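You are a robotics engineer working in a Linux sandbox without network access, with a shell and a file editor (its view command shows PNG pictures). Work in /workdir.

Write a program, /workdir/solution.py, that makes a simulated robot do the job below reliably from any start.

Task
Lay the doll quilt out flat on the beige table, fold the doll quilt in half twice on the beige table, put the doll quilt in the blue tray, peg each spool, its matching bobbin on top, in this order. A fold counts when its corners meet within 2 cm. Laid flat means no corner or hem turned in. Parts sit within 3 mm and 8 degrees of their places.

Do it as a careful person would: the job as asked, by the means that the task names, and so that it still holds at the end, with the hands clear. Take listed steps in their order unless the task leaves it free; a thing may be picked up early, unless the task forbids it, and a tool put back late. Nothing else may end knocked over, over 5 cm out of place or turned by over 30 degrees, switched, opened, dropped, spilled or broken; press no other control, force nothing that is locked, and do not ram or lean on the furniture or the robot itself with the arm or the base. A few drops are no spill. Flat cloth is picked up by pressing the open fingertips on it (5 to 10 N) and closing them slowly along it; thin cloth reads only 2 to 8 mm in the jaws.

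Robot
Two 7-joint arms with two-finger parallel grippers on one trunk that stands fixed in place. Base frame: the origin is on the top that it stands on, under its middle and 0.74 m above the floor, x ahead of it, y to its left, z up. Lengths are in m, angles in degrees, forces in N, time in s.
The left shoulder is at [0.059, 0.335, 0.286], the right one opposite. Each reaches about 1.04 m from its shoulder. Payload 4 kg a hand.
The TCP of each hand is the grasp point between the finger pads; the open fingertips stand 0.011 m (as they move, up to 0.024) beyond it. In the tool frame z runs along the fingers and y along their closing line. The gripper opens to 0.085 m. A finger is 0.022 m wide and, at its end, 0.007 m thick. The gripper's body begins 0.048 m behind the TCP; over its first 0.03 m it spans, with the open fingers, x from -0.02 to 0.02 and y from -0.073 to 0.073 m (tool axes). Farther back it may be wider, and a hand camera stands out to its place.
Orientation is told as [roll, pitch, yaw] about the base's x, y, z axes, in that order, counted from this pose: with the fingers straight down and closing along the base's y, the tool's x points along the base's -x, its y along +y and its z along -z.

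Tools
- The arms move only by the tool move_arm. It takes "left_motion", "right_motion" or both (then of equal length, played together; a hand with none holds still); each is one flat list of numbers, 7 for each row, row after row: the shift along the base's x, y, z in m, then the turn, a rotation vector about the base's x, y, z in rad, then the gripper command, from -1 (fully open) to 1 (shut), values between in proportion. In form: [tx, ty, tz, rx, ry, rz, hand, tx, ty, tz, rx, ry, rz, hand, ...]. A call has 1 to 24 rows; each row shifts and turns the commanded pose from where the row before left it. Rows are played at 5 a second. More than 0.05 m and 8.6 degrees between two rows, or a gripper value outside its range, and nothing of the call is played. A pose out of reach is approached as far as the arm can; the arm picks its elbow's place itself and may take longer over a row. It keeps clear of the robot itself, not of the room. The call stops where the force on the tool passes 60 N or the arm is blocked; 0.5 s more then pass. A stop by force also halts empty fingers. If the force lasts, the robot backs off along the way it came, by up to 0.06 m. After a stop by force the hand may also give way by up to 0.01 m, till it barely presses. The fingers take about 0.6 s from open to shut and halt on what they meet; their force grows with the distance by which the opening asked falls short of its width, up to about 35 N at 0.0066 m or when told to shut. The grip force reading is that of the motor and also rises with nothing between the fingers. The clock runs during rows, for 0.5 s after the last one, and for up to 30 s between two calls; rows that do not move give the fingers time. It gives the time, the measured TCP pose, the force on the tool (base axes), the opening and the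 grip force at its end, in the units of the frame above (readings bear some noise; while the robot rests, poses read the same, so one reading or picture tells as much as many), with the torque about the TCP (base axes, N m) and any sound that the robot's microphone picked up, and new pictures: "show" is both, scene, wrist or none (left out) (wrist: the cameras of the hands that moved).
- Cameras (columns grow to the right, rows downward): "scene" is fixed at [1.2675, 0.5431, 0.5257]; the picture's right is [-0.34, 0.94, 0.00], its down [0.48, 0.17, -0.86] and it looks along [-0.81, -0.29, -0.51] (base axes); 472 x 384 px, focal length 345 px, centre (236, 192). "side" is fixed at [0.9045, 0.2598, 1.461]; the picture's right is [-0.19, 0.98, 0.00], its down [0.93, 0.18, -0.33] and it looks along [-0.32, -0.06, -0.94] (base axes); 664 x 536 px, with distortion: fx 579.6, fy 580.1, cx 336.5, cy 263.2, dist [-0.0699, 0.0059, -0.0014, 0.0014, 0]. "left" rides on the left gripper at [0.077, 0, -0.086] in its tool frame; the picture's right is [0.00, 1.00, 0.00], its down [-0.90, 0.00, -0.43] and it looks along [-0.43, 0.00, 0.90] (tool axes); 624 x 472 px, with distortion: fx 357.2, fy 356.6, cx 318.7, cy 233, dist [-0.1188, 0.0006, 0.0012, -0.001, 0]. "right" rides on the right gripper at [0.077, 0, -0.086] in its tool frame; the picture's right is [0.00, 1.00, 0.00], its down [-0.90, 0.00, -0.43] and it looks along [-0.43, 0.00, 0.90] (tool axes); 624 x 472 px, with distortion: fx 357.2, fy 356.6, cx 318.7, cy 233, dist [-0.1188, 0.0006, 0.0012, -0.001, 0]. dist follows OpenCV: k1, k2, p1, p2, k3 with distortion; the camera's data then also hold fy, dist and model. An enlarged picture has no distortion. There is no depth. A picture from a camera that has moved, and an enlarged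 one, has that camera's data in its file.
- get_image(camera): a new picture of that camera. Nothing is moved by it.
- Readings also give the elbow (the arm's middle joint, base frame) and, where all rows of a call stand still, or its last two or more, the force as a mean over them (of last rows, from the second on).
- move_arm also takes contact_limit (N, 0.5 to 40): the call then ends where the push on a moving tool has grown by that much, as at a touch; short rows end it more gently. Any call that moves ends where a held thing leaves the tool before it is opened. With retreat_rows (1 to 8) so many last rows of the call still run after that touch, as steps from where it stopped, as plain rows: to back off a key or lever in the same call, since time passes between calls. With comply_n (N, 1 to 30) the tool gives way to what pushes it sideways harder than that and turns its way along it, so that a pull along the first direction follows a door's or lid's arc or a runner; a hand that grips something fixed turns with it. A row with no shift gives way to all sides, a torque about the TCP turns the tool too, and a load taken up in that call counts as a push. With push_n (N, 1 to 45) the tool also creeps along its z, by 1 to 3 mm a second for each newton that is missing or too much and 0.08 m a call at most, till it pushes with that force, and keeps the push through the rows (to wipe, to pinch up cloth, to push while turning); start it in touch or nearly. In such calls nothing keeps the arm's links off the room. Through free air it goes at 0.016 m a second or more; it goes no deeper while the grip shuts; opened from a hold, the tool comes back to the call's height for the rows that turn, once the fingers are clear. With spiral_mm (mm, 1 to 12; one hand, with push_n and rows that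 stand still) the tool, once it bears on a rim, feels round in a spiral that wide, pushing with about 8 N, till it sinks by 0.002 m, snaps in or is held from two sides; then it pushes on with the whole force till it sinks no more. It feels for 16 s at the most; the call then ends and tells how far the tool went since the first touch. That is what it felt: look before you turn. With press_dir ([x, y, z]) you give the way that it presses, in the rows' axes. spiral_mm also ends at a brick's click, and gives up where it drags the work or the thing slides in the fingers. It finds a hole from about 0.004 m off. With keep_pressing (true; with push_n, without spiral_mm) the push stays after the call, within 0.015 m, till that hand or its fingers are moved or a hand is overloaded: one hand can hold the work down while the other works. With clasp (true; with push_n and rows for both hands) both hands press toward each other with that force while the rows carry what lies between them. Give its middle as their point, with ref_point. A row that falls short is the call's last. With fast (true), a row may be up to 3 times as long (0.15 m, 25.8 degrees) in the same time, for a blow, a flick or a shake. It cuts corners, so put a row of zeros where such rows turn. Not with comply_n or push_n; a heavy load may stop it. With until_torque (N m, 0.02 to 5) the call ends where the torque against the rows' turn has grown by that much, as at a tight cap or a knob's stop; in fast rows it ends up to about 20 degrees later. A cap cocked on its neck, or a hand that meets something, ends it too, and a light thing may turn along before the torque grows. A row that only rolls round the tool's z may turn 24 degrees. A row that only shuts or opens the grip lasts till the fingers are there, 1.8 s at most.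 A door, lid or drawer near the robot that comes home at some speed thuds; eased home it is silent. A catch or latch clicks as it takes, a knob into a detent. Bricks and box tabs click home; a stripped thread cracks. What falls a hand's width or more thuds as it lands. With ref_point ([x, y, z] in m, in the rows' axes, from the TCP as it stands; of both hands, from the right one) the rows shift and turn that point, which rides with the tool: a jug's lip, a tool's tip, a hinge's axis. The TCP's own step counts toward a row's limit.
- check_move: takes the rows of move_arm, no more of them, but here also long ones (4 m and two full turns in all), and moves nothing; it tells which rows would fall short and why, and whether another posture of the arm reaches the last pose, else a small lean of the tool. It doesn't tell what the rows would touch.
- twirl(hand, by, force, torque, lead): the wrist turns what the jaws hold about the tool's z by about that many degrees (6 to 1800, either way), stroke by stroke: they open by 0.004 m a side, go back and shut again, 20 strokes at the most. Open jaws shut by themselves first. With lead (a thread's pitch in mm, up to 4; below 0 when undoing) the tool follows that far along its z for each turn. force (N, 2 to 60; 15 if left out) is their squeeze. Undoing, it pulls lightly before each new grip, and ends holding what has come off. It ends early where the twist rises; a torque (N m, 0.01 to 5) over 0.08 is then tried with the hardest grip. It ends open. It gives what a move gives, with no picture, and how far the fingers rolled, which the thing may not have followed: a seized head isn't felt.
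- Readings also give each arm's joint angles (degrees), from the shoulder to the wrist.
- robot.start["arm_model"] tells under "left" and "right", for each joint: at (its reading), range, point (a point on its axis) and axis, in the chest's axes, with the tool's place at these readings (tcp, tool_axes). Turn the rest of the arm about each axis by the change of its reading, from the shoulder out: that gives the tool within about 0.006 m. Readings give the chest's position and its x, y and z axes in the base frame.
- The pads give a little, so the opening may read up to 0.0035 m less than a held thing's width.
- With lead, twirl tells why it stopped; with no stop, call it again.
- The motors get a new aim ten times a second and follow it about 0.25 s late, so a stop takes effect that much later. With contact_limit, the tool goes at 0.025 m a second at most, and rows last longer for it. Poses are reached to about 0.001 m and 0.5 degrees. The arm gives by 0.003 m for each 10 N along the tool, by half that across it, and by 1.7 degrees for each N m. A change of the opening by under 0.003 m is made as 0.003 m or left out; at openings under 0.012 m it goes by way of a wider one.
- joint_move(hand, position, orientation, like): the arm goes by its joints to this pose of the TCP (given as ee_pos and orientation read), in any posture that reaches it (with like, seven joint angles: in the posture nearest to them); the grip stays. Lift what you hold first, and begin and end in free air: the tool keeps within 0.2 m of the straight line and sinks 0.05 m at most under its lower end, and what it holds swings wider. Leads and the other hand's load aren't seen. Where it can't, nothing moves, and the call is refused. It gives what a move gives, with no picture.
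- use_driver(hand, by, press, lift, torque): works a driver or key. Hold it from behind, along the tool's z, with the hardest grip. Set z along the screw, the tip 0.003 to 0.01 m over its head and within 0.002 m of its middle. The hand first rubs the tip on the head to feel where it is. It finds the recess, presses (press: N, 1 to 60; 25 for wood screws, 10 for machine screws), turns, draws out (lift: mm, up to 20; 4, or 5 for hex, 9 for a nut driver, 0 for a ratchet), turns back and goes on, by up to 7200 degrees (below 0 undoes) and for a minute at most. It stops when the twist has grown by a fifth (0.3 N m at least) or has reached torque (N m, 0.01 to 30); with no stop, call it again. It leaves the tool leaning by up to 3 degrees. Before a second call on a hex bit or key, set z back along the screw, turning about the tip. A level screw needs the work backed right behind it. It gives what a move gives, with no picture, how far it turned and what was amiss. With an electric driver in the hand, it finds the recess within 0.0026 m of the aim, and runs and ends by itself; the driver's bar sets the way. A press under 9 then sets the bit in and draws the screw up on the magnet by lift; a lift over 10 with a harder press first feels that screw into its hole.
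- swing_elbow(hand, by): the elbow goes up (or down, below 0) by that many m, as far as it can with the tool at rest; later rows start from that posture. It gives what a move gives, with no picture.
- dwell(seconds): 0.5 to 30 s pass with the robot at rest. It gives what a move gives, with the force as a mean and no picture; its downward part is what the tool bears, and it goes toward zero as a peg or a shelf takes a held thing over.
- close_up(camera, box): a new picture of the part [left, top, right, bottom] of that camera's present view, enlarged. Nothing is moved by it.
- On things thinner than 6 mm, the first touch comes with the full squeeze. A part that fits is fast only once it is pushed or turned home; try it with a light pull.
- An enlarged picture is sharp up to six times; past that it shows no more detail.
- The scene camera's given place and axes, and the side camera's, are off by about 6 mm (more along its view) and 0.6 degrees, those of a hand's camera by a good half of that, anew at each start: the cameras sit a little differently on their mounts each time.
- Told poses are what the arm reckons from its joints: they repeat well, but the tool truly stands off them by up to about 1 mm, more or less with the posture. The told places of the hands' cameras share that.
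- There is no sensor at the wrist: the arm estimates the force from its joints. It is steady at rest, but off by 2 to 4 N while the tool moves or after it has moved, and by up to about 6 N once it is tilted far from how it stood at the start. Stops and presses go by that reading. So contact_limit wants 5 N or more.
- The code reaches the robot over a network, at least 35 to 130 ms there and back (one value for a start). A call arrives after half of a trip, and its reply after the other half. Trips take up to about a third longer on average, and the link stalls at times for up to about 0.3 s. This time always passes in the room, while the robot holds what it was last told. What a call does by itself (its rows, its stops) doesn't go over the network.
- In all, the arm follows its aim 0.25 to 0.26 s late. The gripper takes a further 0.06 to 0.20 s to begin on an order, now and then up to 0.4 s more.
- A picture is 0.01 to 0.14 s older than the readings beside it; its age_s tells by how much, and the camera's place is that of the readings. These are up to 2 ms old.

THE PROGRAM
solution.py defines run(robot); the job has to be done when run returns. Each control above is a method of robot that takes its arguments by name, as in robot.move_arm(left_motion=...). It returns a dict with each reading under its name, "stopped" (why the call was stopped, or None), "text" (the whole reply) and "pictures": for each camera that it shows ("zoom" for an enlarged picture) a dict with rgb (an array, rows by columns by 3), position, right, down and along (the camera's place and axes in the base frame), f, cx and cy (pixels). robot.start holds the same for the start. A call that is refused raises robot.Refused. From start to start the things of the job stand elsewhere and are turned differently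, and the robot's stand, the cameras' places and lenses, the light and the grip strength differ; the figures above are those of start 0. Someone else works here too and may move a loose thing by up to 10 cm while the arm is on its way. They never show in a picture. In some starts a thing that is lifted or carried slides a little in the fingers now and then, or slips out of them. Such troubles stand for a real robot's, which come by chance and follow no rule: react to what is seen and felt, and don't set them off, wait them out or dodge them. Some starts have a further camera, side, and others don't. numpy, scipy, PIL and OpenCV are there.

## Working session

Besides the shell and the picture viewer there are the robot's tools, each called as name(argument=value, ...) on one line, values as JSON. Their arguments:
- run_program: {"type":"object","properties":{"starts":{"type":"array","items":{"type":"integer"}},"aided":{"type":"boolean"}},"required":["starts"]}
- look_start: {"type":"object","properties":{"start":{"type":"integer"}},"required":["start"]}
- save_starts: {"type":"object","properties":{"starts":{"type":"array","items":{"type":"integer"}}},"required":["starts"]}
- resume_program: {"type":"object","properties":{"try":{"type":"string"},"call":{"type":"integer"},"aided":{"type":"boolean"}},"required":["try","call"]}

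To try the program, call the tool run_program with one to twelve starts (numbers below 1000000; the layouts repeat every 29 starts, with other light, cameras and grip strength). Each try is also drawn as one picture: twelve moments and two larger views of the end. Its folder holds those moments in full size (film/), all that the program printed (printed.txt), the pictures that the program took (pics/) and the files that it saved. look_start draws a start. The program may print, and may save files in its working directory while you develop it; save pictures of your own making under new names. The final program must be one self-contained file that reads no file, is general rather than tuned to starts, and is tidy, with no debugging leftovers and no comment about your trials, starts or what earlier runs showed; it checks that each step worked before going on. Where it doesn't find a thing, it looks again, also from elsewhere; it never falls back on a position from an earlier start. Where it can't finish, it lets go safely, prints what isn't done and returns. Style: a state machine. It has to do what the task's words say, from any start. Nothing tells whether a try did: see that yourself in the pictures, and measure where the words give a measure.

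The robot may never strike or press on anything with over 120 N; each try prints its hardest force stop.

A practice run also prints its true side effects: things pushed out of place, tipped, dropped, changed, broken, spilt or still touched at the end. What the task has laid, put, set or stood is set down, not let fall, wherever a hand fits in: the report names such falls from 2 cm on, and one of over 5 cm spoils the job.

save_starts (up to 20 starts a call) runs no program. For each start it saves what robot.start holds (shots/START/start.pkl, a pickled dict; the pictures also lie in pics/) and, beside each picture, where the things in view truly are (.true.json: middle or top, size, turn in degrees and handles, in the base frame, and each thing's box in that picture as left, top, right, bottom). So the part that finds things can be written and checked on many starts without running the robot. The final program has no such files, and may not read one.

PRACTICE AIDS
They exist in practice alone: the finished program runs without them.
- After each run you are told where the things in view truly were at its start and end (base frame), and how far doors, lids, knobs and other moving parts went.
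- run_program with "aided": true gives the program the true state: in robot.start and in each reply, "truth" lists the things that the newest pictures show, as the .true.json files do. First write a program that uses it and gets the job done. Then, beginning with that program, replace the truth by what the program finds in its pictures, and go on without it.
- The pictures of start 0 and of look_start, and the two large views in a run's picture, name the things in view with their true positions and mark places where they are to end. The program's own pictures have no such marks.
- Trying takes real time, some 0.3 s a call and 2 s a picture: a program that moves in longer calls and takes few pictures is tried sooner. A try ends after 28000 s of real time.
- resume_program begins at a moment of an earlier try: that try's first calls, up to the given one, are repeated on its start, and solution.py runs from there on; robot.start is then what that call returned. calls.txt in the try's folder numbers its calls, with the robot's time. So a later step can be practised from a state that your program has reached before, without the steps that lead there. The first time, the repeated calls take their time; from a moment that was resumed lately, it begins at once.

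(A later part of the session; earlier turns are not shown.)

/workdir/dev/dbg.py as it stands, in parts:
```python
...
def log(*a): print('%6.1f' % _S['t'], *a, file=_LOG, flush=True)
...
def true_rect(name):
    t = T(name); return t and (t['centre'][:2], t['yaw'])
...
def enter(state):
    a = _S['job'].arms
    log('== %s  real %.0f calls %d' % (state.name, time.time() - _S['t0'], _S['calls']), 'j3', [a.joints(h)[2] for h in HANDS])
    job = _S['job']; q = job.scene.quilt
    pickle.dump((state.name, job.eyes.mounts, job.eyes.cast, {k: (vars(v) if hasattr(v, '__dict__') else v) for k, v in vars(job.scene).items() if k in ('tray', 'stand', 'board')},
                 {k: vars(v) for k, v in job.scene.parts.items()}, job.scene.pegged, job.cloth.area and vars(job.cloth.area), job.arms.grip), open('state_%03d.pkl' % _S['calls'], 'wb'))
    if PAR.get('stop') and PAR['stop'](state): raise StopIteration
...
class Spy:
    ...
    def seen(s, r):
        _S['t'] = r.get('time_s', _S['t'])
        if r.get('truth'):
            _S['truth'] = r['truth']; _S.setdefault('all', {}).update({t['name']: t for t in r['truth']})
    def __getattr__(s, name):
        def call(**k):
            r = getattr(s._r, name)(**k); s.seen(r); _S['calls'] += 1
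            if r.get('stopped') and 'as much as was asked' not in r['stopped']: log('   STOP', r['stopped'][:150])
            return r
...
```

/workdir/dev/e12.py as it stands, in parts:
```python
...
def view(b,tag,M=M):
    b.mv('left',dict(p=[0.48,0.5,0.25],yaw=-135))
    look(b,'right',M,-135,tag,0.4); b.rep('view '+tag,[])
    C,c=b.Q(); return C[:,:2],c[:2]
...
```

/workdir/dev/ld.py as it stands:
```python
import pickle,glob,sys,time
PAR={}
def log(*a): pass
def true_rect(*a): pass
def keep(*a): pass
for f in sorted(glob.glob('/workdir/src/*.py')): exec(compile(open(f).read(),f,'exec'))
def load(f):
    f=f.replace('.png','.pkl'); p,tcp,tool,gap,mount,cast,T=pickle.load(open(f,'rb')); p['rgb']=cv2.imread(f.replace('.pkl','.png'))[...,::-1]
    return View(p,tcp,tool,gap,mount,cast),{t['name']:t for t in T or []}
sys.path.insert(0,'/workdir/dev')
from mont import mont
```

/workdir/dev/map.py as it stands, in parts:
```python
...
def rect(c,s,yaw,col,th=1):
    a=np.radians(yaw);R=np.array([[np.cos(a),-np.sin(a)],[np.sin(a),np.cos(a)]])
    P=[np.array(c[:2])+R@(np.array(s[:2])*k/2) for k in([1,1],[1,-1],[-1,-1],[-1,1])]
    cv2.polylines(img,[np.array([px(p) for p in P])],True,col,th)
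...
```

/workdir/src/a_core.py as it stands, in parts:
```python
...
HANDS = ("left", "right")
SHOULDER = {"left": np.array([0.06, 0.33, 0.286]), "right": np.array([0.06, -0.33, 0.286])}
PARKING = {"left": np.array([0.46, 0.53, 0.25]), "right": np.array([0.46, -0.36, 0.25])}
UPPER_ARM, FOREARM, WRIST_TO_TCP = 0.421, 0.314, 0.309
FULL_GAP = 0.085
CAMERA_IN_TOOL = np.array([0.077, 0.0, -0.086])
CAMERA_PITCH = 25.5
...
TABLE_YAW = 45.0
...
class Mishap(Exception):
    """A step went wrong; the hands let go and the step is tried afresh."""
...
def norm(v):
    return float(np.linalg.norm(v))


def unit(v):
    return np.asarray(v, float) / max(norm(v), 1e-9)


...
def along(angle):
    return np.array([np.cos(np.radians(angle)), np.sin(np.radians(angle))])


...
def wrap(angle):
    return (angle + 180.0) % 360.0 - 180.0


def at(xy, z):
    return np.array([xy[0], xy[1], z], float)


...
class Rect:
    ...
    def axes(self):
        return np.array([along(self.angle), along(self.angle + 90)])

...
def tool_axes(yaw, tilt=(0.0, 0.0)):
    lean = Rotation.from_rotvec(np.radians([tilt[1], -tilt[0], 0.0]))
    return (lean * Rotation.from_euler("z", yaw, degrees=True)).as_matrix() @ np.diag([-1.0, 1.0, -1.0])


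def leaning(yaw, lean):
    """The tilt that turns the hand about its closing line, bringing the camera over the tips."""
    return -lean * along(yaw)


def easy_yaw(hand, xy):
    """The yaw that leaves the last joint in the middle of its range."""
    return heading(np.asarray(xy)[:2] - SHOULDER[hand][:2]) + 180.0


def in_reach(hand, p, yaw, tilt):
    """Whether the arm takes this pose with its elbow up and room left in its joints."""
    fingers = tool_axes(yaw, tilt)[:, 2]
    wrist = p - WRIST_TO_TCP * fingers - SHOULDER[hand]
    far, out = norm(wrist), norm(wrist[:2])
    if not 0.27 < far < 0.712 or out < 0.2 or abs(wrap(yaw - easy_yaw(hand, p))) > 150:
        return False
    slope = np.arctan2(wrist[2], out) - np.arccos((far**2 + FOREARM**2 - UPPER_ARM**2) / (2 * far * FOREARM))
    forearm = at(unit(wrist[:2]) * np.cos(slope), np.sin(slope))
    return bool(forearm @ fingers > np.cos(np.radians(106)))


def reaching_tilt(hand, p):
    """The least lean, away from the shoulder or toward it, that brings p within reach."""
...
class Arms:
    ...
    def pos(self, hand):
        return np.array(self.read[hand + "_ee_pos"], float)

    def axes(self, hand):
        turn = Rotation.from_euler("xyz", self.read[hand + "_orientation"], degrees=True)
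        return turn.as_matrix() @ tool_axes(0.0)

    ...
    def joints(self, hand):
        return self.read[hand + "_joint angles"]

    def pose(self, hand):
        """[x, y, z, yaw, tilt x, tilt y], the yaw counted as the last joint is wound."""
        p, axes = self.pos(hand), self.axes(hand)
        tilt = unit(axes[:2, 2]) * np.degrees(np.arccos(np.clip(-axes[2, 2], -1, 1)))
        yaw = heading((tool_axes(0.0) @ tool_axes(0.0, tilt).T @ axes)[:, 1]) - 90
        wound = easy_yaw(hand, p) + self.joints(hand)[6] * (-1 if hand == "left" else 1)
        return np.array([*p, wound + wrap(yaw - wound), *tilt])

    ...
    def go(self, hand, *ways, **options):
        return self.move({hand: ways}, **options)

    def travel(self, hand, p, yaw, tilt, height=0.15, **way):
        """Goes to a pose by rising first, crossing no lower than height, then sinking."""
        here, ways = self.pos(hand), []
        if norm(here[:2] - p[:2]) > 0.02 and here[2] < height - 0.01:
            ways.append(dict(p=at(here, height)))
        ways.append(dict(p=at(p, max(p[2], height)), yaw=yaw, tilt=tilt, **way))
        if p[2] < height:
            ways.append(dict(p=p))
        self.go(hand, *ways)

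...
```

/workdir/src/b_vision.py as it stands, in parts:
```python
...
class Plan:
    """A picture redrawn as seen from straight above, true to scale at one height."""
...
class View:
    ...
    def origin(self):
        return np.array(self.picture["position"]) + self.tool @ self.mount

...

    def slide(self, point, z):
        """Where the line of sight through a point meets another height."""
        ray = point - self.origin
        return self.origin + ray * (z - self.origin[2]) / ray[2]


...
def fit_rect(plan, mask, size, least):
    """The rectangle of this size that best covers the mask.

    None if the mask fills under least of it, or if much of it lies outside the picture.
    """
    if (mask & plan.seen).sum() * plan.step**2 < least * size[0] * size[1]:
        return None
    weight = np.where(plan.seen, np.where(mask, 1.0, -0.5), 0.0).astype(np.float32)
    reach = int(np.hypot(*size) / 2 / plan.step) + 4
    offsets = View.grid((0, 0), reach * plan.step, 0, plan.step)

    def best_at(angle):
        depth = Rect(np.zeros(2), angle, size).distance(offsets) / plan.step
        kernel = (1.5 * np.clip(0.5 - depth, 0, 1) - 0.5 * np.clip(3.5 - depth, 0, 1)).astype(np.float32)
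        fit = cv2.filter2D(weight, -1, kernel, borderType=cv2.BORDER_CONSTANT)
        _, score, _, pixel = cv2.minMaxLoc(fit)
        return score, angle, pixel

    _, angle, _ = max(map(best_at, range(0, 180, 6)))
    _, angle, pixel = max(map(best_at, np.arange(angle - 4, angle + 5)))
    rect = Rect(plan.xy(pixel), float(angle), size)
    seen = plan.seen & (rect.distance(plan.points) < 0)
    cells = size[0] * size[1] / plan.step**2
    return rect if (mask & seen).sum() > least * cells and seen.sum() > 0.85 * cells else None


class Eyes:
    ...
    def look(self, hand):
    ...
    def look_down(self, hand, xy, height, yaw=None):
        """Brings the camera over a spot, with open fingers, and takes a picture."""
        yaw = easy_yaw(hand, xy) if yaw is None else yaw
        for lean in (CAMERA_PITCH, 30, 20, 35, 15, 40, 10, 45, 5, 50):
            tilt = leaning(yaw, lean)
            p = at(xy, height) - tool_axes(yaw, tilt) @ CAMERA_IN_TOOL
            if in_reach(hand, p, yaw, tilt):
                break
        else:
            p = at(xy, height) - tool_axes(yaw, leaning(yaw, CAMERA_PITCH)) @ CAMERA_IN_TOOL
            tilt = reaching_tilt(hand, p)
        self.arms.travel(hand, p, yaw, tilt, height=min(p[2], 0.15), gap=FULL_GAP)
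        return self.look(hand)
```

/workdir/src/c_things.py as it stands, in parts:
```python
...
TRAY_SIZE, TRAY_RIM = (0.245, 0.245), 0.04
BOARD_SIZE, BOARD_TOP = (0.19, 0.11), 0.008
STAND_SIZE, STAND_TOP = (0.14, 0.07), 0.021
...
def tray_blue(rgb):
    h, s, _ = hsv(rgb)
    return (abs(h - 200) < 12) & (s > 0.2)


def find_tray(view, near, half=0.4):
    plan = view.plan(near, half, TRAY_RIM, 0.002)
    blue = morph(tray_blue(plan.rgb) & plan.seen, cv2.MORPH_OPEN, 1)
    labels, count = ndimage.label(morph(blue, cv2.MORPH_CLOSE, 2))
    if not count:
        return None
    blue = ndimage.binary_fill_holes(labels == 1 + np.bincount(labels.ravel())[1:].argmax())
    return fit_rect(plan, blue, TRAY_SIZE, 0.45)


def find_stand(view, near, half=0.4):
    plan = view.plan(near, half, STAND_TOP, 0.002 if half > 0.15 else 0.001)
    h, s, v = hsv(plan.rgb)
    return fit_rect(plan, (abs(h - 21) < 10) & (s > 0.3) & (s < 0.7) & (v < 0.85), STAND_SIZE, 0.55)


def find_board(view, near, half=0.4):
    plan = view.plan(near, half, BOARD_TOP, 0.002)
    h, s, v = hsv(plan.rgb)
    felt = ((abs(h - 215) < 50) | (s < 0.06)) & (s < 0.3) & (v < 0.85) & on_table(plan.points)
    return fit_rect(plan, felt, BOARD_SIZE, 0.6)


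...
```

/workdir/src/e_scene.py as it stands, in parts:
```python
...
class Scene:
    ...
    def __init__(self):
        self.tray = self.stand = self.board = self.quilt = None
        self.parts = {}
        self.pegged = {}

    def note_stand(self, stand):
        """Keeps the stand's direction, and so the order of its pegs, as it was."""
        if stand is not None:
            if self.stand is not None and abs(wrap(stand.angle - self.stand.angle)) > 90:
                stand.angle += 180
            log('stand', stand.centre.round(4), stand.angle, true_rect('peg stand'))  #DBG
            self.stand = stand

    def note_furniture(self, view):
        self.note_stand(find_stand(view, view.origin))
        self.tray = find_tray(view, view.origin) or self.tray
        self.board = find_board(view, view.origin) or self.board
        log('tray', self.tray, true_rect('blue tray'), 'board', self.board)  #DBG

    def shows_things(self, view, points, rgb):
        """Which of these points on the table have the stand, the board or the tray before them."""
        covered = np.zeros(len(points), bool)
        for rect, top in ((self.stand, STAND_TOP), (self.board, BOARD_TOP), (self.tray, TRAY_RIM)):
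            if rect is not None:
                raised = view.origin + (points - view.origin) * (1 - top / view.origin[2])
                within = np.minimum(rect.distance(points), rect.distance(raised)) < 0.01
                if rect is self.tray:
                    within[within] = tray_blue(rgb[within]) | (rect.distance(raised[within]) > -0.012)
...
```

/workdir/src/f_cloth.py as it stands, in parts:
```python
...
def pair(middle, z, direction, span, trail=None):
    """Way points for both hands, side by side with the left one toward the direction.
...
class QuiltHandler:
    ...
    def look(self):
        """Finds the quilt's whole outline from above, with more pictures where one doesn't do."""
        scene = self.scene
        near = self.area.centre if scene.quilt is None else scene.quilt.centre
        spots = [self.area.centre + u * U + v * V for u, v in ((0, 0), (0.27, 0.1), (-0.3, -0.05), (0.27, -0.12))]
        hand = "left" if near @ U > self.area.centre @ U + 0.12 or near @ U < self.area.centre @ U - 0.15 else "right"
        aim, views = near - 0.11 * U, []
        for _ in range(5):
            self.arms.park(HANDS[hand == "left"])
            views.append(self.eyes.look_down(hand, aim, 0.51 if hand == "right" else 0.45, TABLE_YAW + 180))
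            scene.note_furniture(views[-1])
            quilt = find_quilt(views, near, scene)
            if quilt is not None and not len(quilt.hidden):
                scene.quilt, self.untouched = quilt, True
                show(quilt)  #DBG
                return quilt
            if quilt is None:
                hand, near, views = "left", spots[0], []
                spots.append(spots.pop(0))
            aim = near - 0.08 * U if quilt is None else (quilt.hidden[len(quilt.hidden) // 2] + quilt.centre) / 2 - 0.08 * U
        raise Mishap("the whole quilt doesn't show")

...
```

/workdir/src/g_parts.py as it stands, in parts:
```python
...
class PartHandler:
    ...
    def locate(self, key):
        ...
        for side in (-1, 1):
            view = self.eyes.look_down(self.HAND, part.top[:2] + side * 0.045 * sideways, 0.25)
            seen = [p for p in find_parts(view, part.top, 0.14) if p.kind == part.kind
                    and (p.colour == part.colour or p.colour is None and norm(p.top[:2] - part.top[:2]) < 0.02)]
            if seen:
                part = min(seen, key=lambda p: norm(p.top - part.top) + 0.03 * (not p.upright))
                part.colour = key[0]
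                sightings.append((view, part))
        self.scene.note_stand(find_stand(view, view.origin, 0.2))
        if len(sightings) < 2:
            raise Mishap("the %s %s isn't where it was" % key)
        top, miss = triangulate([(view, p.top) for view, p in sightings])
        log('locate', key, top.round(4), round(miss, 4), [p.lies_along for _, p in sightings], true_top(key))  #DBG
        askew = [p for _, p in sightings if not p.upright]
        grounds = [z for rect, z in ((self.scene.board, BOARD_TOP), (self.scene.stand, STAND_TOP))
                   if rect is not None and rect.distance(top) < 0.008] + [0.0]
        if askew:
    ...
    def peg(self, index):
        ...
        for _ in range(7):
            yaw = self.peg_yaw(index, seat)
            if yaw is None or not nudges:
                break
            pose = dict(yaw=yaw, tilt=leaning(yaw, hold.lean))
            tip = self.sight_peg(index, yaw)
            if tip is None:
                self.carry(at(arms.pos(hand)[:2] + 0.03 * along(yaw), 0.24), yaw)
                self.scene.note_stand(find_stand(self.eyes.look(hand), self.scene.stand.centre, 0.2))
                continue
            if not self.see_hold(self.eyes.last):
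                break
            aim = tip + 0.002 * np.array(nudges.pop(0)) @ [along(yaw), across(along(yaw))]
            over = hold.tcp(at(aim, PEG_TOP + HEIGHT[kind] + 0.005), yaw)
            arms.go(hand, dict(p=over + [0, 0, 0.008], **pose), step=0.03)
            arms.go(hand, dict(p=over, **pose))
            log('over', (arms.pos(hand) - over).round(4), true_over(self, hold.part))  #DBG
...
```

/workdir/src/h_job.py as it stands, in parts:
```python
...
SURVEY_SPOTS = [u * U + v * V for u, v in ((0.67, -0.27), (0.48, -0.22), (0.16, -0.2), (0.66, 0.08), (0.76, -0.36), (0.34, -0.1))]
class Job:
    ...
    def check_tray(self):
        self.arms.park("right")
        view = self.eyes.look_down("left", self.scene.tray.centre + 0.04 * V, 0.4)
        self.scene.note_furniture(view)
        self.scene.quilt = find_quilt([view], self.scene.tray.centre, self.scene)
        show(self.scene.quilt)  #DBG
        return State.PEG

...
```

run_program(starts=[0,13,18,23], aided=true)

```text
start 0: the program ran to its end; ended at 42 s after 21 calls; force stops 0; side effects: none; picture: runs/022_start0/film.png
truly, at the start (base frame, m): doll quilt middle [0.53, 0.477, 0.019], its own corners [[0.569, 0.499, 0.003], [0.582, 0.421, 0.001], [0.423, 0.541, 0.001], [0.497, 0.623, 0.001]], 26% lying open; beige table top [0.172, 0.082, 0.0], turned 45.0 degrees; basket top [0.26, -0.167, 0.004], turned 35.0 degrees; peg stand middle [0.693, 0.369, 0.042], turned 70.0 degrees; teal quilting spool middle [0.627, 0.167, 0.022], turned -77.0 degrees; teal bobbin middle [0.885, 0.338, 0.006], turned -5.0 degrees; orange quilting spool middle [0.774, 0.284, 0.03], turned 47.0 degrees; orange bobbin middle [0.785, 0.217, 0.014], turned 47.0 degrees; blue tray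 middle [0.26, -0.167, 0.02], turned 35.0 degrees
truly, at the end (base frame, m): doll quilt middle [0.53, 0.477, 0.019], its own corners [[0.569, 0.499, 0.003], [0.582, 0.421, 0.001], [0.423, 0.541, 0.001], [0.497, 0.623, 0.001]], 26% lying open; beige table top [0.172, 0.082, 0.0], turned 45.0 degrees; basket top [0.26, -0.167, 0.004], turned 35.0 degrees; peg stand middle [0.693, 0.369, 0.042], turned 70.0 degrees; teal quilting spool middle [0.359, 0.709, 0.022], turned -10.0 degrees; teal bobbin middle [0.885, 0.338, 0.006], turned -5.0 degrees; orange quilting spool middle [0.774, 0.284, 0.03], turned 47.0 degrees; orange bobbin middle [0.785, 0.217, 0.014], turned 47.0 degrees; blue tray middle [0.26, -0.167, 0.02], turned 35.0 degrees
ws_things
    within[within] = tray_blue(rgb[within]) | (rect.distance(raised[within]) > -0.012)
                     ~~~~~~~~~^^^^^^^^^^^^^
  File "solution.py", line 510, in tray_blue
    h, s, _ = hsv(rgb)
              ~~~^^^^^
  File "solution.py", line 276, in hsv
    h, s, v = cv2.cvtColor(np.asarray(rgb, np.float32).reshape(-1, 1, 3), cv2.COLOR_RGB2HSV).T
              ~~~~~~~~~~~~^^^^^^^^^^^^^^^^^^^^^^^^^^^^^^^^^^^^^^^^^^^^^^^^^^^^^^^^^^^^^^^^^^
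cv2.error: OpenCV(4.12.0) /io/opencv/modules/imgproc/src/color.cpp:199: error: (-215:Assertion failed) !_src.empty() in function 'cvtColor'

start 13: the program ran to its end; ended at 24 s after 12 calls; force stops 0; side effects: none; picture: runs/022_start13/film.png
truly, at the start (base frame, m): doll quilt middle [0.503, 0.514, 0.017], its own corners [[0.537, 0.526, 0.001], [0.531, 0.442, 0.001], [0.372, 0.6, 0.001], [0.54, 0.656, 0.001]], 28% lying open; beige table top [0.172, 0.082, 0.0], turned 45.0 degrees; basket top [0.206, -0.147, 0.004], turned 24.0 degrees; peg stand middle [0.668, 0.347, 0.042], turned 54.0 degrees; teal quilting spool middle [0.77, 0.444, 0.022], turned -152.0 degrees; teal bobbin middle [0.769, 0.169, 0.014], turned 176.0 degrees; orange quilting spool middle [0.779, 0.284, 0.03], turned 45.0 degrees; orange bobbin middle [0.787, 0.217, 0.014], turned 45.0 degrees; blue tray middle [0.206, -0.147, 0.02], turned 24.0 degrees
truly, at the end (base frame, m): doll quilt middle [0.503, 0.514, 0.017], its own corners [[0.537, 0.526, 0.001], [0.531, 0.442, 0.001], [0.372, 0.6, 0.001], [0.54, 0.656, 0.001]], 28% lying open; beige table top [0.172, 0.082, 0.0], turned 45.0 degrees; basket top [0.206, -0.147, 0.004], turned 24.0 degrees; peg stand middle [0.668, 0.347, 0.042], turned 54.0 degrees; teal quilting spool middle [0.77, 0.444, 0.022], turned -152.0 degrees; teal bobbin middle [0.769, 0.169, 0.014], turned 176.0 degrees; orange quilting spool middle [0.779, 0.284, 0.03], turned 45.0 degrees; orange bobbin middle [0.787, 0.217, 0.014], turned 45.0 degrees; blue tray middle [0.206, -0.147, 0.02], turned 24.0 degrees
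lay the quilt out flat: stopped in row 6 (left hand): the arm was blocked (forearm on something outside); the commanded pose is now the measured one
lay the quilt out flat: stopped in row 4 (left hand): the arm was blocked (upper arm on something outside); the commanded pose is now the measured one
lay the quilt out flat: stopped in row 3 (left hand): the arm was blocked (upper arm on something outside); the commanded pose is now the measured one
lay the quilt out flat: stopped in row 4 (left hand): the arm was blocked (upper arm on something outside); the commanded pose is now the measured one
ws_things
    within[within] = tray_blue(rgb[within]) | (rect.distance(raised[within]) > -0.012)
                     ~~~~~~~~~^^^^^^^^^^^^^
  File "solution.py", line 510, in tray_blue
    h, s, _ = hsv(rgb)
              ~~~^^^^^
  File "solution.py", line 276, in hsv
    h, s, v = cv2.cvtColor(np.asarray(rgb, np.float32).reshape(-1, 1, 3), cv2.COLOR_RGB2HSV).T
              ~~~~~~~~~~~~^^^^^^^^^^^^^^^^^^^^^^^^^^^^^^^^^^^^^^^^^^^^^^^^^^^^^^^^^^^^^^^^^^
cv2.error: OpenCV(4.12.0) /io/opencv/modules/imgproc/src/color.cpp:199: error: (-215:Assertion failed) !_src.empty() in function 'cvtColor'

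start 18: the program ran to its end; ended at 4 s after 2 calls; force stops 0; side effects: none; picture: runs/022_start18/film.png
truly, at the start (base frame, m): doll quilt middle [0.553, 0.446, 0.021], its own corners [[0.593, 0.469, 0.001], [0.584, 0.377, 0.001], [0.448, 0.509, 0.003], [0.599, 0.592, 0.002]], 29% lying open; beige table top [0.172, 0.082, 0.0], turned 45.0 degrees; basket top [0.236, -0.192, 0.004], turned 39.0 degrees; peg stand middle [0.682, 0.361, 0.042], turned 35.0 degrees; teal quilting spool middle [0.782, 0.363, 0.013], turned -161.0 degrees; teal bobbin middle [0.755, 0.162, 0.014], turned -110.0 degrees; orange quilting spool middle [0.782, 0.283, 0.03], turned 40.0 degrees; orange bobbin middle [0.784, 0.215, 0.014], turned 40.0 degrees; blue tray middle [0.236, -0.192, 0.02], turned 39.0 degrees
truly, at the end (base frame, m): doll quilt middle [0.553, 0.446, 0.021], its own corners [[0.593, 0.469, 0.001], [0.584, 0.377, 0.001], [0.448, 0.509, 0.003], [0.599, 0.592, 0.002]], 29% lying open; beige table top [0.172, 0.082, 0.0], turned 45.0 degrees; basket top [0.236, -0.192, 0.004], turned 39.0 degrees; peg stand middle [0.682, 0.361, 0.042], turned 35.0 degrees; teal quilting spool middle [0.782, 0.363, 0.013], turned -161.0 degrees; teal bobbin middle [0.755, 0.162, 0.014], turned -110.0 degrees; orange quilting spool middle [0.782, 0.283, 0.03], turned 40.0 degrees; orange bobbin middle [0.784, 0.215, 0.014], turned 40.0 degrees; peg stand parts board middle [0.784, 0.249, 0.004], turned 40.0 degrees; blue tray middle [0.236, -0.192, 0.02], turned 39.0 degrees
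                                                                                 ~~~~~~~~~~~~^^^^^^^^^^
  File "solution.py", line 697, in covers
    return sample(self.mask.astype(np.float32), self.plan.pixel(xy)) > 0.5
           ~~~~~~^^^^^^^^^^^^^^^^^^^^^^^^^^^^^^^^^^^^^^^^^^^^^^^^^^^
  File "solution.py", line 271, in sample
    return values.reshape(-1, *image.shape[2:])[:len(flat)].reshape(*np.shape(xy)[:-1], *image.shape[2:])
           ~~~~~~~~~~~~~~~~~~~~~~~~~~~~~~~~~~~~~~~~~~~~~~~~~~~~~~~~^^^^^^^^^^^^^^^^^^^^^^^^^^^^^^^^^^^^^^
TypeError: reshape() takes exactly 1 argument (0 given)

start 23: the program ran to its end; ended at 9 s after 4 calls; force stops 0; side effects: none; picture: runs/022_start23/film.png
truly, at the start (base frame, m): doll quilt middle [0.528, 0.452, 0.019], its own corners [[0.562, 0.46, 0.001], [0.578, 0.383, 0.001], [0.394, 0.448, 0.001], [0.484, 0.609, 0.001]], 31% lying open; beige table top [0.172, 0.082, 0.0], turned 45.0 degrees; basket top [0.254, -0.142, 0.004], turned 28.0 degrees; peg stand middle [0.678, 0.351, 0.042], turned 36.0 degrees; teal quilting spool middle [0.473, 0.231, 0.022], turned -85.0 degrees; teal bobbin middle [0.759, 0.156, 0.01], turned 28.0 degrees; orange quilting spool middle [0.789, 0.306, 0.03], turned 41.0 degrees; orange bobbin middle [0.793, 0.238, 0.014], turned 41.0 degrees; blue tray middle [0.254, -0.142, 0.02], turned 28.0 degrees
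truly, at the end (base frame, m): doll quilt middle [0.528, 0.452, 0.019], its own corners [[0.562, 0.46, 0.001], [0.578, 0.383, 0.001], [0.394, 0.448, 0.001], [0.484, 0.609, 0.001]], 31% lying open; beige table top [0.172, 0.082, 0.0], turned 45.0 degrees; basket top [0.254, -0.142, 0.004], turned 28.0 degrees; peg stand middle [0.678, 0.351, 0.042], turned 36.0 degrees; teal quilting spool middle [0.473, 0.231, 0.022], turned -85.0 degrees; teal bobbin middle [0.759, 0.156, 0.01], turned 28.0 degrees; orange quilting spool middle [0.789, 0.306, 0.03], turned 41.0 degrees; orange bobbin middle [0.793, 0.238, 0.014], turned 41.0 degrees; blue tray middle [0.254, -0.142, 0.02], turned 28.0 degrees
                                                                                 ~~~~~~~~~~~~^^^^^^^^^^
  File "solution.py", line 697, in covers
    return sample(self.mask.astype(np.float32), self.plan.pixel(xy)) > 0.5
           ~~~~~~^^^^^^^^^^^^^^^^^^^^^^^^^^^^^^^^^^^^^^^^^^^^^^^^^^^
  File "solution.py", line 271, in sample
    return values.reshape(-1, *image.shape[2:])[:len(flat)].reshape(*np.shape(xy)[:-1], *image.shape[2:])
           ~~~~~~~~~~~~~~~~~~~~~~~~~~~~~~~~~~~~~~~~~~~~~~~~~~~~~~~~^^^^^^^^^^^^^^^^^^^^^^^^^^^^^^^^^^^^^^
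TypeError: reshape() takes exactly 1 argument (0 given)
```

```bash
cd /workdir; cut -c1-260 runs/022_start13/log.txt | head -50; cat runs/022_start13/calls.txt | cut -c1-200; grep -v "pic v\|tray " runs/022_start0/log.txt | cut -c1-250 | head -30
```

```text
   0.0 /workdir/runs/022_start13
   0.0 == SURVEY  real 0 calls 0 j3 [49.9, -36.4]
   4.2 mount left [-0.0005  0.0003 -0.0053]
   4.2    pic v001_left
   4.2 stand [0.6649 0.3484] 54.0 ([0.668, 0.347], 54.0)
   4.2 tray None ([0.206, -0.147], 24.0) board Rect(centre=array([0.78094668, 0.25437127]), angle=46.0, size=(0.19, 0.11))
   4.2 part Part(kind='spool', colour='orange', top=array([0.77783569, 0.28699803, 0.048     ]), lies_along=None) ([0.779, 0.284], [0.008, 0.052], 0)
   4.2 part Part(kind='spool', colour='teal', top=array([0.76621866, 0.44468881, 0.048     ]), lies_along=None) ([0.77, 0.444], [0.0, 0.044], 0)
   4.2 part Part(kind='bobbin', colour='teal', top=array([0.76798466, 0.17129914, 0.016     ]), lies_along=None) ([0.769, 0.169], [0.008, 0.02], 0)
   4.2 part Part(kind='bobbin', colour='orange', top=array([0.78583528, 0.21884271, 0.016     ]), lies_along=None) ([0.787, 0.217], [0.008, 0.02], 0)
   8.0 mount left [-0.0006  0.0001 -0.0057]
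   8.0    pic v002_left
   8.0 stand [0.6613 0.3452] 54.0 ([0.668, 0.347], 54.0)
   8.0 tray None ([0.206, -0.147], 24.0) board Rect(centre=array([0.78094668, 0.25437127]), angle=46.0, size=(0.19, 0.11))
  14.9 mount left [-0.0001  0.0003 -0.0056]
  14.9    pic v003_left
  14.9 tray Rect(centre=array([ 0.20894441, -0.14412524]), angle=114.0, size=(0.245, 0.245)) ([0.206, -0.147], 24.0) board Rect(centre=array([0.78094668, 0.25437127]), angle=46.0, size=(0.19, 0.11))
  14.9 == CLEAR  real 24 calls 6 j3 [-1.4, -36.4]
  14.9 area 0.4224264068711928 -0.18242640687119285 45.0
  14.9 == FLATTEN  real 24 calls 6 j3 [-1.4, -36.4]
  18.4    STOP stopped in row 6 (left hand): the arm was blocked (forearm on something outside); the commanded pose is now the measured one
  18.4 MISHAP stopped in row 6 (left hand): the arm was blocked (forearm on something outside); the commanded pose is now the measured one
  18.4 == FLATTEN  real 26 calls 7 j3 [5.8, -36.4]
  19.6    STOP stopped in row 4 (left hand): the arm was blocked (upper arm on something outside); the commanded pose is now the measured one
  19.6 MISHAP stopped in row 4 (left hand): the arm was blocked (upper arm on something outside); the commanded pose is now the measured one
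  19.6 == FLATTEN  real 28 calls 8 j3 [7.6, -36.4]
  20.7    STOP stopped in row 3 (left hand): the arm was blocked (upper arm on something outside); the commanded pose is now the measured one
  20.7 MISHAP stopped in row 3 (left hand): the arm was blocked (upper arm on something outside); the commanded pose is now the measured one
  20.7 == FLATTEN  real 29 calls 9 j3 [8.7, -36.4]
  22.0    STOP stopped in row 4 (left hand): the arm was blocked (upper arm on something outside); the commanded pose is now the measured one
  22.0 MISHAP stopped in row 4 (left hand): the arm was blocked (upper arm on something outside); the commanded pose is now the measured one
  22.0 == FLATTEN  real 31 calls 10 j3 [11.2, -36.4]
  23.9 mount left [-0.0007  0.0002 -0.0056]
  23.9    pic v004_left
  23.9 stand [0.6623 0.3516] 53.0 ([0.668, 0.347], 54.0)
  23.9 tray Rect(centre=array([ 0.20894441, -0.14412524]), angle=114.0, size=(0.245, 0.245)) ([0.206, -0.147], 24.0) board Rect(centre=array([0.78094668, 0.25437127]), angle=46.0, size=(0.19, 0.11))
  23.9 Traceback (most recent call last):
  File "solution.py", line 1647, in go
    job.run(*([state] if state else []))
    ~~~~~~~^^^^^^^^^^^^^^^^^^^^^^^^^^^^^
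  File "solution.py", line 1429, in run
    state = getattr(self, state.name.lower())()
  File "solution.py", line 1508, in flatten
    quilt = self.cloth.look()
  File "solution.py", line 904, in look
    quilt = find_quilt(views, near, scene)
  File "solution.py", line 767, in find_quilt
    other[new] = scene.shows_things(view, points[new], plan.rgb[new])
                 ~~~~~~~~~~~~~~~~~~^^^^^^^^^^^^^^^^^^^^^^^^^^^^^^^^^^
  File "solution.py", line 812, in shows_things
1 4.2 s move_arm
2 4.2 s get_image
3 8.0 s move_arm
4 8.0 s get_image
5 14.9 s move_arm
6 14.9 s get_image
7 18.4 s move_arm
8 19.6 s move_arm
9 20.7 s move_arm
10 22.0 s move_arm
11 23.9 s move_arm
12 24.0 s get_image
   0.0 /workdir/runs/022_start0
   0.0 == SURVEY  real 0 calls 0 j3 [31.2, -82.9]
   4.2 mount left [-0.0013 -0.0015 -0.0085]
   4.2 stand [0.691  0.3706] 70.0 ([0.693, 0.369], 70.0)
   4.2 part Part(kind='spool', colour='orange', top=array([0.77298847, 0.28553461, 0.048     ]), lies_along=None) ([0.774, 0.284], [0.008, 0.052], 0)
   4.2 part Part(kind='bobbin', colour='orange', top=array([0.78452552, 0.21784271, 0.016     ]), lies_along=None) ([0.785, 0.217], [0.008, 0.02], 0)
   4.2 part Part(kind='bobbin', colour='teal', top=array([0.88023503, 0.33899185, 0.016     ]), lies_along=None) ([0.885, 0.338], [0.0, 0.012], 0)
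   8.4 mount left [-0.0016 -0.0013 -0.0086]
   8.4 part Part(kind='spool', colour='teal', top=array([0.62297475, 0.16823232, 0.048     ]), lies_along=None) ([0.627, 0.167], [0.0, 0.044], 0)
  14.7 mount left [-0.0013 -0.0015 -0.0088]
  14.7 == CLEAR  real 24 calls 6 j3 [-14.3, -82.9]
  14.7 area 0.4224264068711928 -0.18242640687119285 45.0
  19.6 mount left [-0.0011 -0.002  -0.0089]
  21.7 mount left [-0.0007 -0.0021 -0.0092]
  21.7 locate ('teal', 'spool') [0.6267 0.1676 0.0412] 0.0004 [None, None] ([0.627, 0.167], [0.0, 0.044], 0)
  21.7 pose [-3.60000e+01  1.64007e+02  0.00000e+00  3.10000e-02]
  25.1 pregrasp [array([ 0.0012, -0.    , -0.    ])]
  30.1 closed 0.0275 [-0.0007  0.0002 -0.0005] [ 0.0007 -0.     -0.0115]
  30.1 pose [-3.6000e+01  2.3171e+02  0.0000e+00  8.7000e-02]
  39.8 == CLEAR  real 73 calls 19 j3 [24.7, -82.9]
  39.8 area 0.4224264068711928 -0.18242640687119285 45.0
  39.8 == FLATTEN  real 74 calls 19 j3 [24.7, -82.9]
  42.3 stand [0.684  0.3723] 68.0 ([0.693, 0.369], 70.0)
  42.3 Traceback (most recent call last):
  File "solution.py", line 1647, in go
    job.run(*([state] if state else []))
    ~~~~~~~^^^^^^^^^^^^^^^^^^^^^^^^^^^^^
  File "solution.py", line 1429, in run
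    state = getattr(self, state.name.lower())()
  File "solution.py", line 1508, in flatten
```

View /workdir/runs/022_start13/film.png

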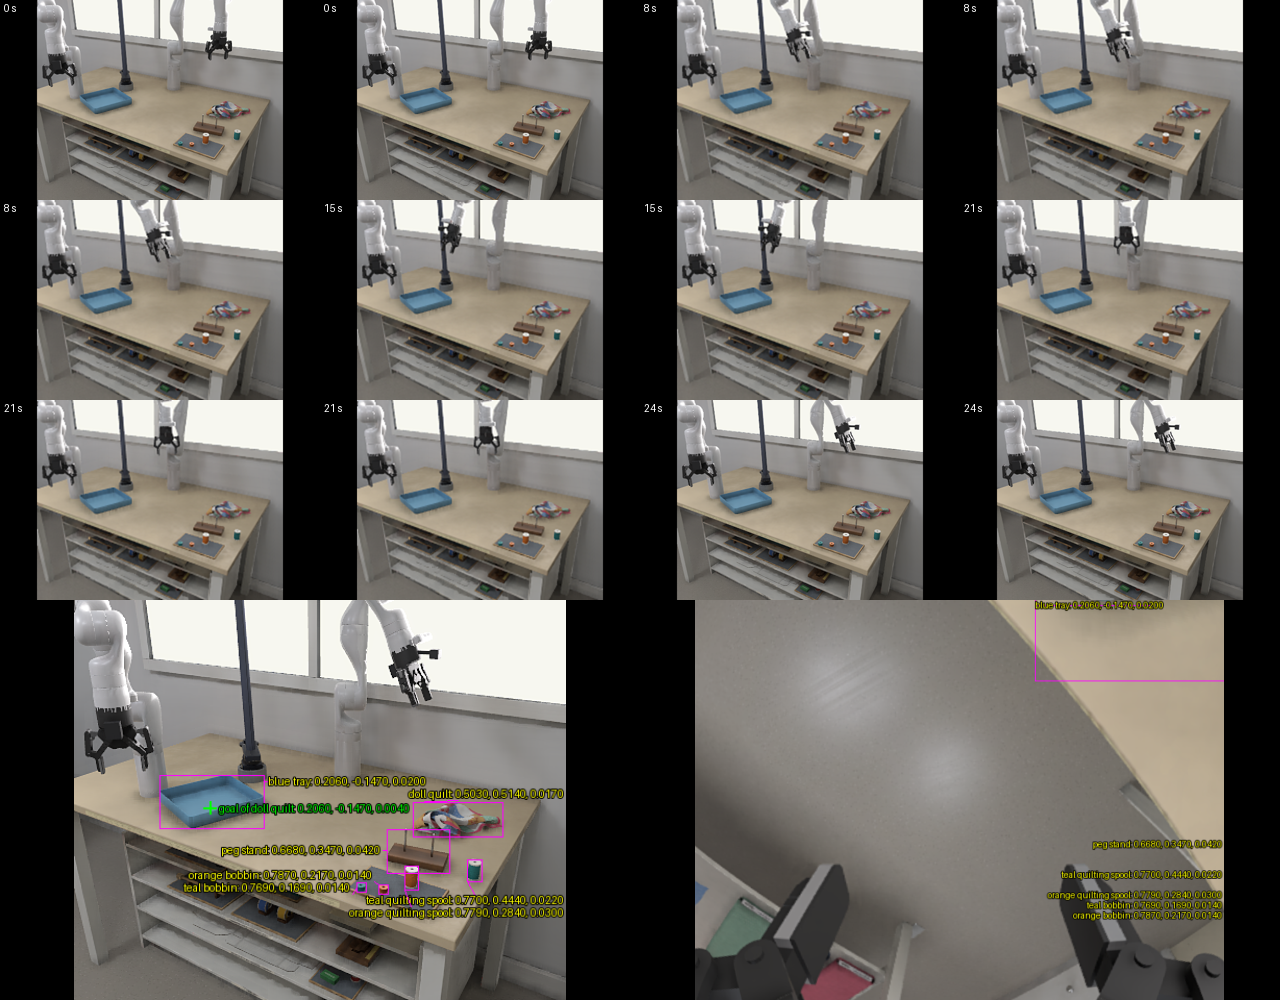

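```bash
cd /workdir; cat > dev/sub.py <<'E'
def sub(f,a,b,n=1):
    f='/workdir/src/'+f if '/' not in f else f
    s=open(f).read(); assert a in s,(f,a); open(f,'w').write(s.replace(a,b) if n==0 else s.replace(a,b,n))
E
python3 - <<'E'
exec(open('dev/sub.py').read())
A='a_core.py'
sub(A,'''    forearm = at(unit(wrist[:2]) * np.cos(slope), np.sin(slope))
    return bool(forearm @ fingers > np.cos(np.radians(106)))''','''    forearm = at(unit(wrist[:2]) * np.cos(slope), np.sin(slope))
    elbow_out = out - FOREARM * np.cos(slope)
    return bool(forearm @ fingers > np.cos(np.radians(106)) and elbow_out > -ROOM_BEHIND[hand])''')
sub(A,'''UPPER_ARM, FOREARM''','''ROOM_BEHIND = {"left": 0.025, "right": 0.1}
UPPER_ARM, FOREARM''')
sub(A,'''        """Goes to a pose by rising first, crossing no lower than height, then sinking."""
        here, ways = self.pos(hand), []
        if norm(here[:2] - p[:2]) > 0.02 and here[2] < height - 0.01:
            ways.append(dict(p=at(here, height)))
        ways.append(dict(p=at(p, max(p[2], height)), yaw=yaw, tilt=tilt, **way))
        if p[2] < height:
            ways.append(dict(p=p))
        self.go(hand, *ways)''','''        """Goes to a pose by rising first, swinging round the shoulder no lower than height, then sinking."""
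        start, ways = self.pose(hand), []
        if norm(start[:2] - p[:2]) > 0.02 and start[2] < height - 0.01:
            start[2] = height
            ways.append(dict(p=start[:3]))
        middle = easy_yaw(hand, p)
        end = np.array([*p[:2], max(p[2], height), middle + wrap(yaw - middle), *tilt])
        radii = [norm(q[:2] - SHOULDER[hand][:2]) for q in (start, end)]
        for t in np.linspace(0, 1, 2 + int(abs(middle - easy_yaw(hand, start)) / 20))[1:]:
            q = start + t * (end - start)
            q[:2] = SHOULDER[hand][:2] + unit(q[:2] - SHOULDER[hand][:2]) * np.interp(t, [0, 1], radii)
            ways.append(dict(p=q[:3], yaw=q[3], tilt=q[4:], **way))
        if p[2] < height:
            ways.append(dict(p=p))
        self.go(hand, *ways)''')
B='b_vision.py'
sub(B,'''.reshape(*np.shape(xy)[:-1], *image.shape[2:])''','''.reshape(np.shape(xy)[:-1] + image.shape[2:])''')
sub(B,'''        """Brings the camera over a spot, with open fingers, and takes a picture."""
        yaw = easy_yaw(hand, xy) if yaw is None else yaw
        for lean in (CAMERA_PITCH, 30, 20, 35, 15, 40, 10, 45, 5, 50):
            tilt = leaning(yaw, lean)
            p = at(xy, height) - tool_axes(yaw, tilt) @ CAMERA_IN_TOOL
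            if in_reach(hand, p, yaw, tilt):
                break
        else:
            p = at(xy, height) - tool_axes(yaw, leaning(yaw, CAMERA_PITCH)) @ CAMERA_IN_TOOL
            tilt = reaching_tilt(hand, p)
        self.arms.travel(hand, p, yaw, tilt, height=min(p[2], 0.15), gap=FULL_GAP)
        return self.look(hand)''','''        """Takes a picture of a spot, with open fingers, from as nearly straight above as the arm can."""
        for yaw in [yaw] * (yaw is not None) + [easy_yaw(hand, xy)]:
            for slant in sorted(range(-20, 31, 2), key=abs):
                tilt = leaning(yaw, CAMERA_PITCH + slant)
                camera = at(xy + height * np.tan(np.radians(slant)) * along(yaw), height)
                p = camera - tool_axes(yaw, tilt) @ CAMERA_IN_TOOL
                if in_reach(hand, p, yaw, tilt):
                    self.arms.travel(hand, p, yaw, tilt, height=min(p[2], 0.15), gap=FULL_GAP)
                    return self.look(hand)
        raise Mishap("the camera can't be brought over the spot")''')
E_='e_scene.py'
sub(E_,'''                    within[within] = tray_blue(rgb[within]) | (rect.distance(raised[within]) > -0.012)''','''                    within &= tray_blue(rgb) | (rect.distance(raised) > -0.012)''')
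sub(E_,'''    def note_stand(self, stand):
        """Keeps the stand's direction, and so the order of its pegs, as it was."""
        if stand is not None:
            if self.stand is not None and abs(wrap(stand.angle - self.stand.angle)) > 90:
                stand.angle += 180
            log('stand', stand.centre.round(4), stand.angle, true_rect('peg stand'))  #DBG
            self.stand = stand

    def note_furniture(self, view):
        self.note_stand(find_stand(view, view.origin))
        self.tray = find_tray(view, view.origin) or self.tray
        self.board = find_board(view, view.origin) or self.board
        log('tray', self.tray, true_rect('blue tray'), 'board', self.board)  #DBG
''','''    def note_furniture(self, view):
        """Takes over the places that a view shows, where things have moved or it shows them better."""
        for name, find in (("tray", find_tray), ("stand", find_stand), ("board", find_board)):
            old, new = getattr(self, name), find(view)
            if new is None:
                continue
            distance = norm(view.origin - at(new.centre, 0.0))
            if old is not None:
                new.angle = old.angle + (new.angle - old.angle + 90) % 180 - 90
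            if old is None or distance < self.seen_from[name] + 0.02 or norm(new.centre - old.centre) > 0.015:
                log(name, new.centre.round(4), new.angle, true_rect(dict(tray='blue tray', stand='peg stand', board='')[name]))  #DBG
                setattr(self, name, new)
                self.seen_from[name] = distance
''')
sub(E_,'''        self.pegged = {}
''','''        self.pegged = {}
        self.seen_from = {}
''')
C='c_things.py'
sub(C,'''def find_tray(view, near, half=0.4):
    plan = view.plan(near, half, TRAY_RIM, 0.002)''','''def find_tray(view):
    plan = view.overview(TRAY_RIM)''')
sub(C,'''def find_stand(view, near, half=0.4):
    plan = view.plan(near, half, STAND_TOP, 0.002 if half > 0.15 else 0.001)''','''def find_stand(view):
    plan = view.overview(STAND_TOP)''')
sub(C,'''def find_board(view, near, half=0.4):
    plan = view.plan(near, half, BOARD_TOP, 0.002)''','''def find_board(view):
    plan = view.overview(BOARD_TOP)''')
sub(B,'''    def slide(self, point, z):''','''    def overview(self, z):
        """A coarse plan of about all that the picture shows."""
        return self.plan(self.slide(self.origin + self.axes[2], z), 0.85 * self.origin[2], z, 0.002)

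    def slide(self, point, z):''')
sub(B,'''    weight = np.where(plan.seen, np.where(mask, 1.0, -0.5), 0.0).astype(np.float32)
    reach = int(np.hypot(*size) / 2 / plan.step) + 4
''','''    reach = int(np.hypot(*size) / 2 / plan.step) + 4
    solid = cv2.blur((mask & plan.seen).astype(np.float32), (reach, reach), borderType=cv2.BORDER_CONSTANT)
    window = tuple(slice(max(i - 2 * reach, 0), i + 2 * reach) for i in np.unravel_index(solid.argmax(), solid.shape))
    plan, mask = Plan(plan.points[window], plan.rgb[window], plan.seen[window], plan.step), mask[window]
    weight = np.where(plan.seen, np.where(mask, 1.0, -0.5), 0.0).astype(np.float32)
''')
G='g_parts.py'
sub(G,"self.scene.note_stand(find_stand(view, view.origin, 0.2))","self.scene.note_furniture(view)")
sub(G,"self.scene.note_stand(find_stand(self.eyes.look(hand), self.scene.stand.centre, 0.2))","self.scene.note_furniture(self.eyes.look(hand))")
F='f_cloth.py'
sub(F,'''        aim, views = near - 0.11 * U, []
''','''        aim, views = near, []
''')
sub(F,'''            views.append(self.eyes.look_down(hand, aim, 0.51 if hand == "right" else 0.45, TABLE_YAW + 180))''','''            offset, height = (0.11, 0.51) if hand == "right" else (0.0, 0.42)
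            views.append(self.eyes.look_down(hand, aim - offset * U, height, TABLE_YAW + 180))''')
sub(F,'''aim = near - 0.08 * U if quilt is None else (quilt.hidden[len(quilt.hidden) // 2] + quilt.centre) / 2 - 0.08 * U''','''aim = near if quilt is None else 0.7 * quilt.hidden[len(quilt.hidden) // 2] + 0.3 * quilt.centre''')
sub('/workdir/dev/dbg.py',"'j3', [a.joints(h)[2] for h in HANDS])","'j3', [a.joints(h)[2] for h in HANDS], 'elbow v %.3f' % (np.array(a.read['left_elbow'][:2]) @ V))")
sub('/workdir/dev/dbg.py',"            if r.get('stopped') and","            if 'left_elbow' in r and np.array(r['left_elbow'][:2]) @ V > 0.225: log('   ELBOW v %.3f' % (np.array(r['left_elbow'][:2]) @ V), r['left_ee_pos'], r['left_joint angles'])\n            if r.get('stopped') and")
E
dev/build.sh r_all; python3 dev/t_s.py | head -3; python3 - <<'E'
import os; os.chdir('/workdir')
exec(open('dev/ld.py').read())
def ld(hand,xy,height,yaw=None):
    for yaw in [yaw] * (yaw is not None) + [easy_yaw(hand, xy)]:
        for slant in sorted(range(-20, 31, 2), key=abs):
            tilt = leaning(yaw, CAMERA_PITCH + slant)
            camera = at(xy + height * np.tan(np.radians(slant)) * along(yaw), height)
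            p = camera - tool_axes(yaw, tilt) @ CAMERA_IN_TOOL
            if in_reach(hand, p, yaw, tilt): return round(yaw),slant,p.round(2)
for s in SURVEY_SPOTS: print(ld('left',s,0.44,225 if s@U>0.4 else None))
print(ld('left',0.7*U-0.03*V,0.42,225), ld('left',0.42*U-0.18*V,0.42,225), ld('right',0.31*U-0.18*V,0.51,225), ld('right',0.12*U-0.27*V,0.42,225), ld('left',0.05*U-0.23*V,0.4))
M=0.422*U-0.182*V
for d,z in((0.28,0.48),(0.23,0.34),(-0.12,0.07),(-0.21,0.04)): 
    p=at(M+d*np.array([0,1]),z); t=reaching_tilt('left',p); print(p.round(3),t.round(1),in_reach('left',p,180,t))
for d,z in((0.16,0.37),(0.22,0.34),(0.19,.29),(-0.11,0.07),(-0.22,0.34),(0.133,0.02)):
    for h,w in pair(M+d*V,z,45,0.296).items():
        t=reaching_tilt(h,w['p']); print(d,z,h,t.round(1),in_reach(h,w['p'],225,t),end=' | ')
    print()
E
```

```text
0 2.07 0.06 None ([0.26, -0.167, 0.02], 35.0) True True 0.422 -0.182 45.0
2 1.94 0.06 None ([0.236, -0.164, 0.02], 22.0) True True 0.422 -0.182 45.0
7 1.69 0.06 None ([0.238, -0.106, 0.02], 60.0) True True 0.422 -0.182 45.0
(225, 0, array([0.64, 0.26, 0.33]))
(225, 0, array([0.47, 0.16, 0.33]))
(119, -4, array([ 0.25, -0.02,  0.33]))
(225, -4, array([0.4 , 0.52, 0.33]))
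(225, 2, array([0.76, 0.25, 0.33]))
(147, -14, array([0.35, 0.14, 0.34]))
(225, 0, array([0.49, 0.45, 0.31])) (225, 0, array([0.4 , 0.15, 0.31])) (225, 0, array([0.32, 0.07, 0.4 ])) (225, -6, array([ 0.28, -0.11,  0.31])) (107, 0, array([ 0.19, -0.1 ,  0.29]))
[0.427 0.45  0.48 ] [1.  0.3] True
[0.427 0.4   0.34 ] [-0. -0.] True
[0.427 0.05  0.07 ] [-0.  0.] True
[ 0.427 -0.04   0.04 ] [-0.  0.] True
0.16 0.37 left [-0. -0.] True | 0.16 0.37 right [-0. -0.] True | 
0.22 0.34 left [-0. -0.] True | 0.22 0.34 right [-0. -0.] True | 
0.19 0.29 left [-0. -0.] True | 0.19 0.29 right [-0. -0.] True | 
-0.11 0.07 left [-0.  0.] True | -0.11 0.07 right [-0. -0.] True | 
-0.22 0.34 left [ 8.5 -2.9] True | -0.22 0.34 right [-0. -0.] True | 
0.133 0.02 left [-0. -0.] True | 0.133 0.02 right [-0. -0.] True | 
```

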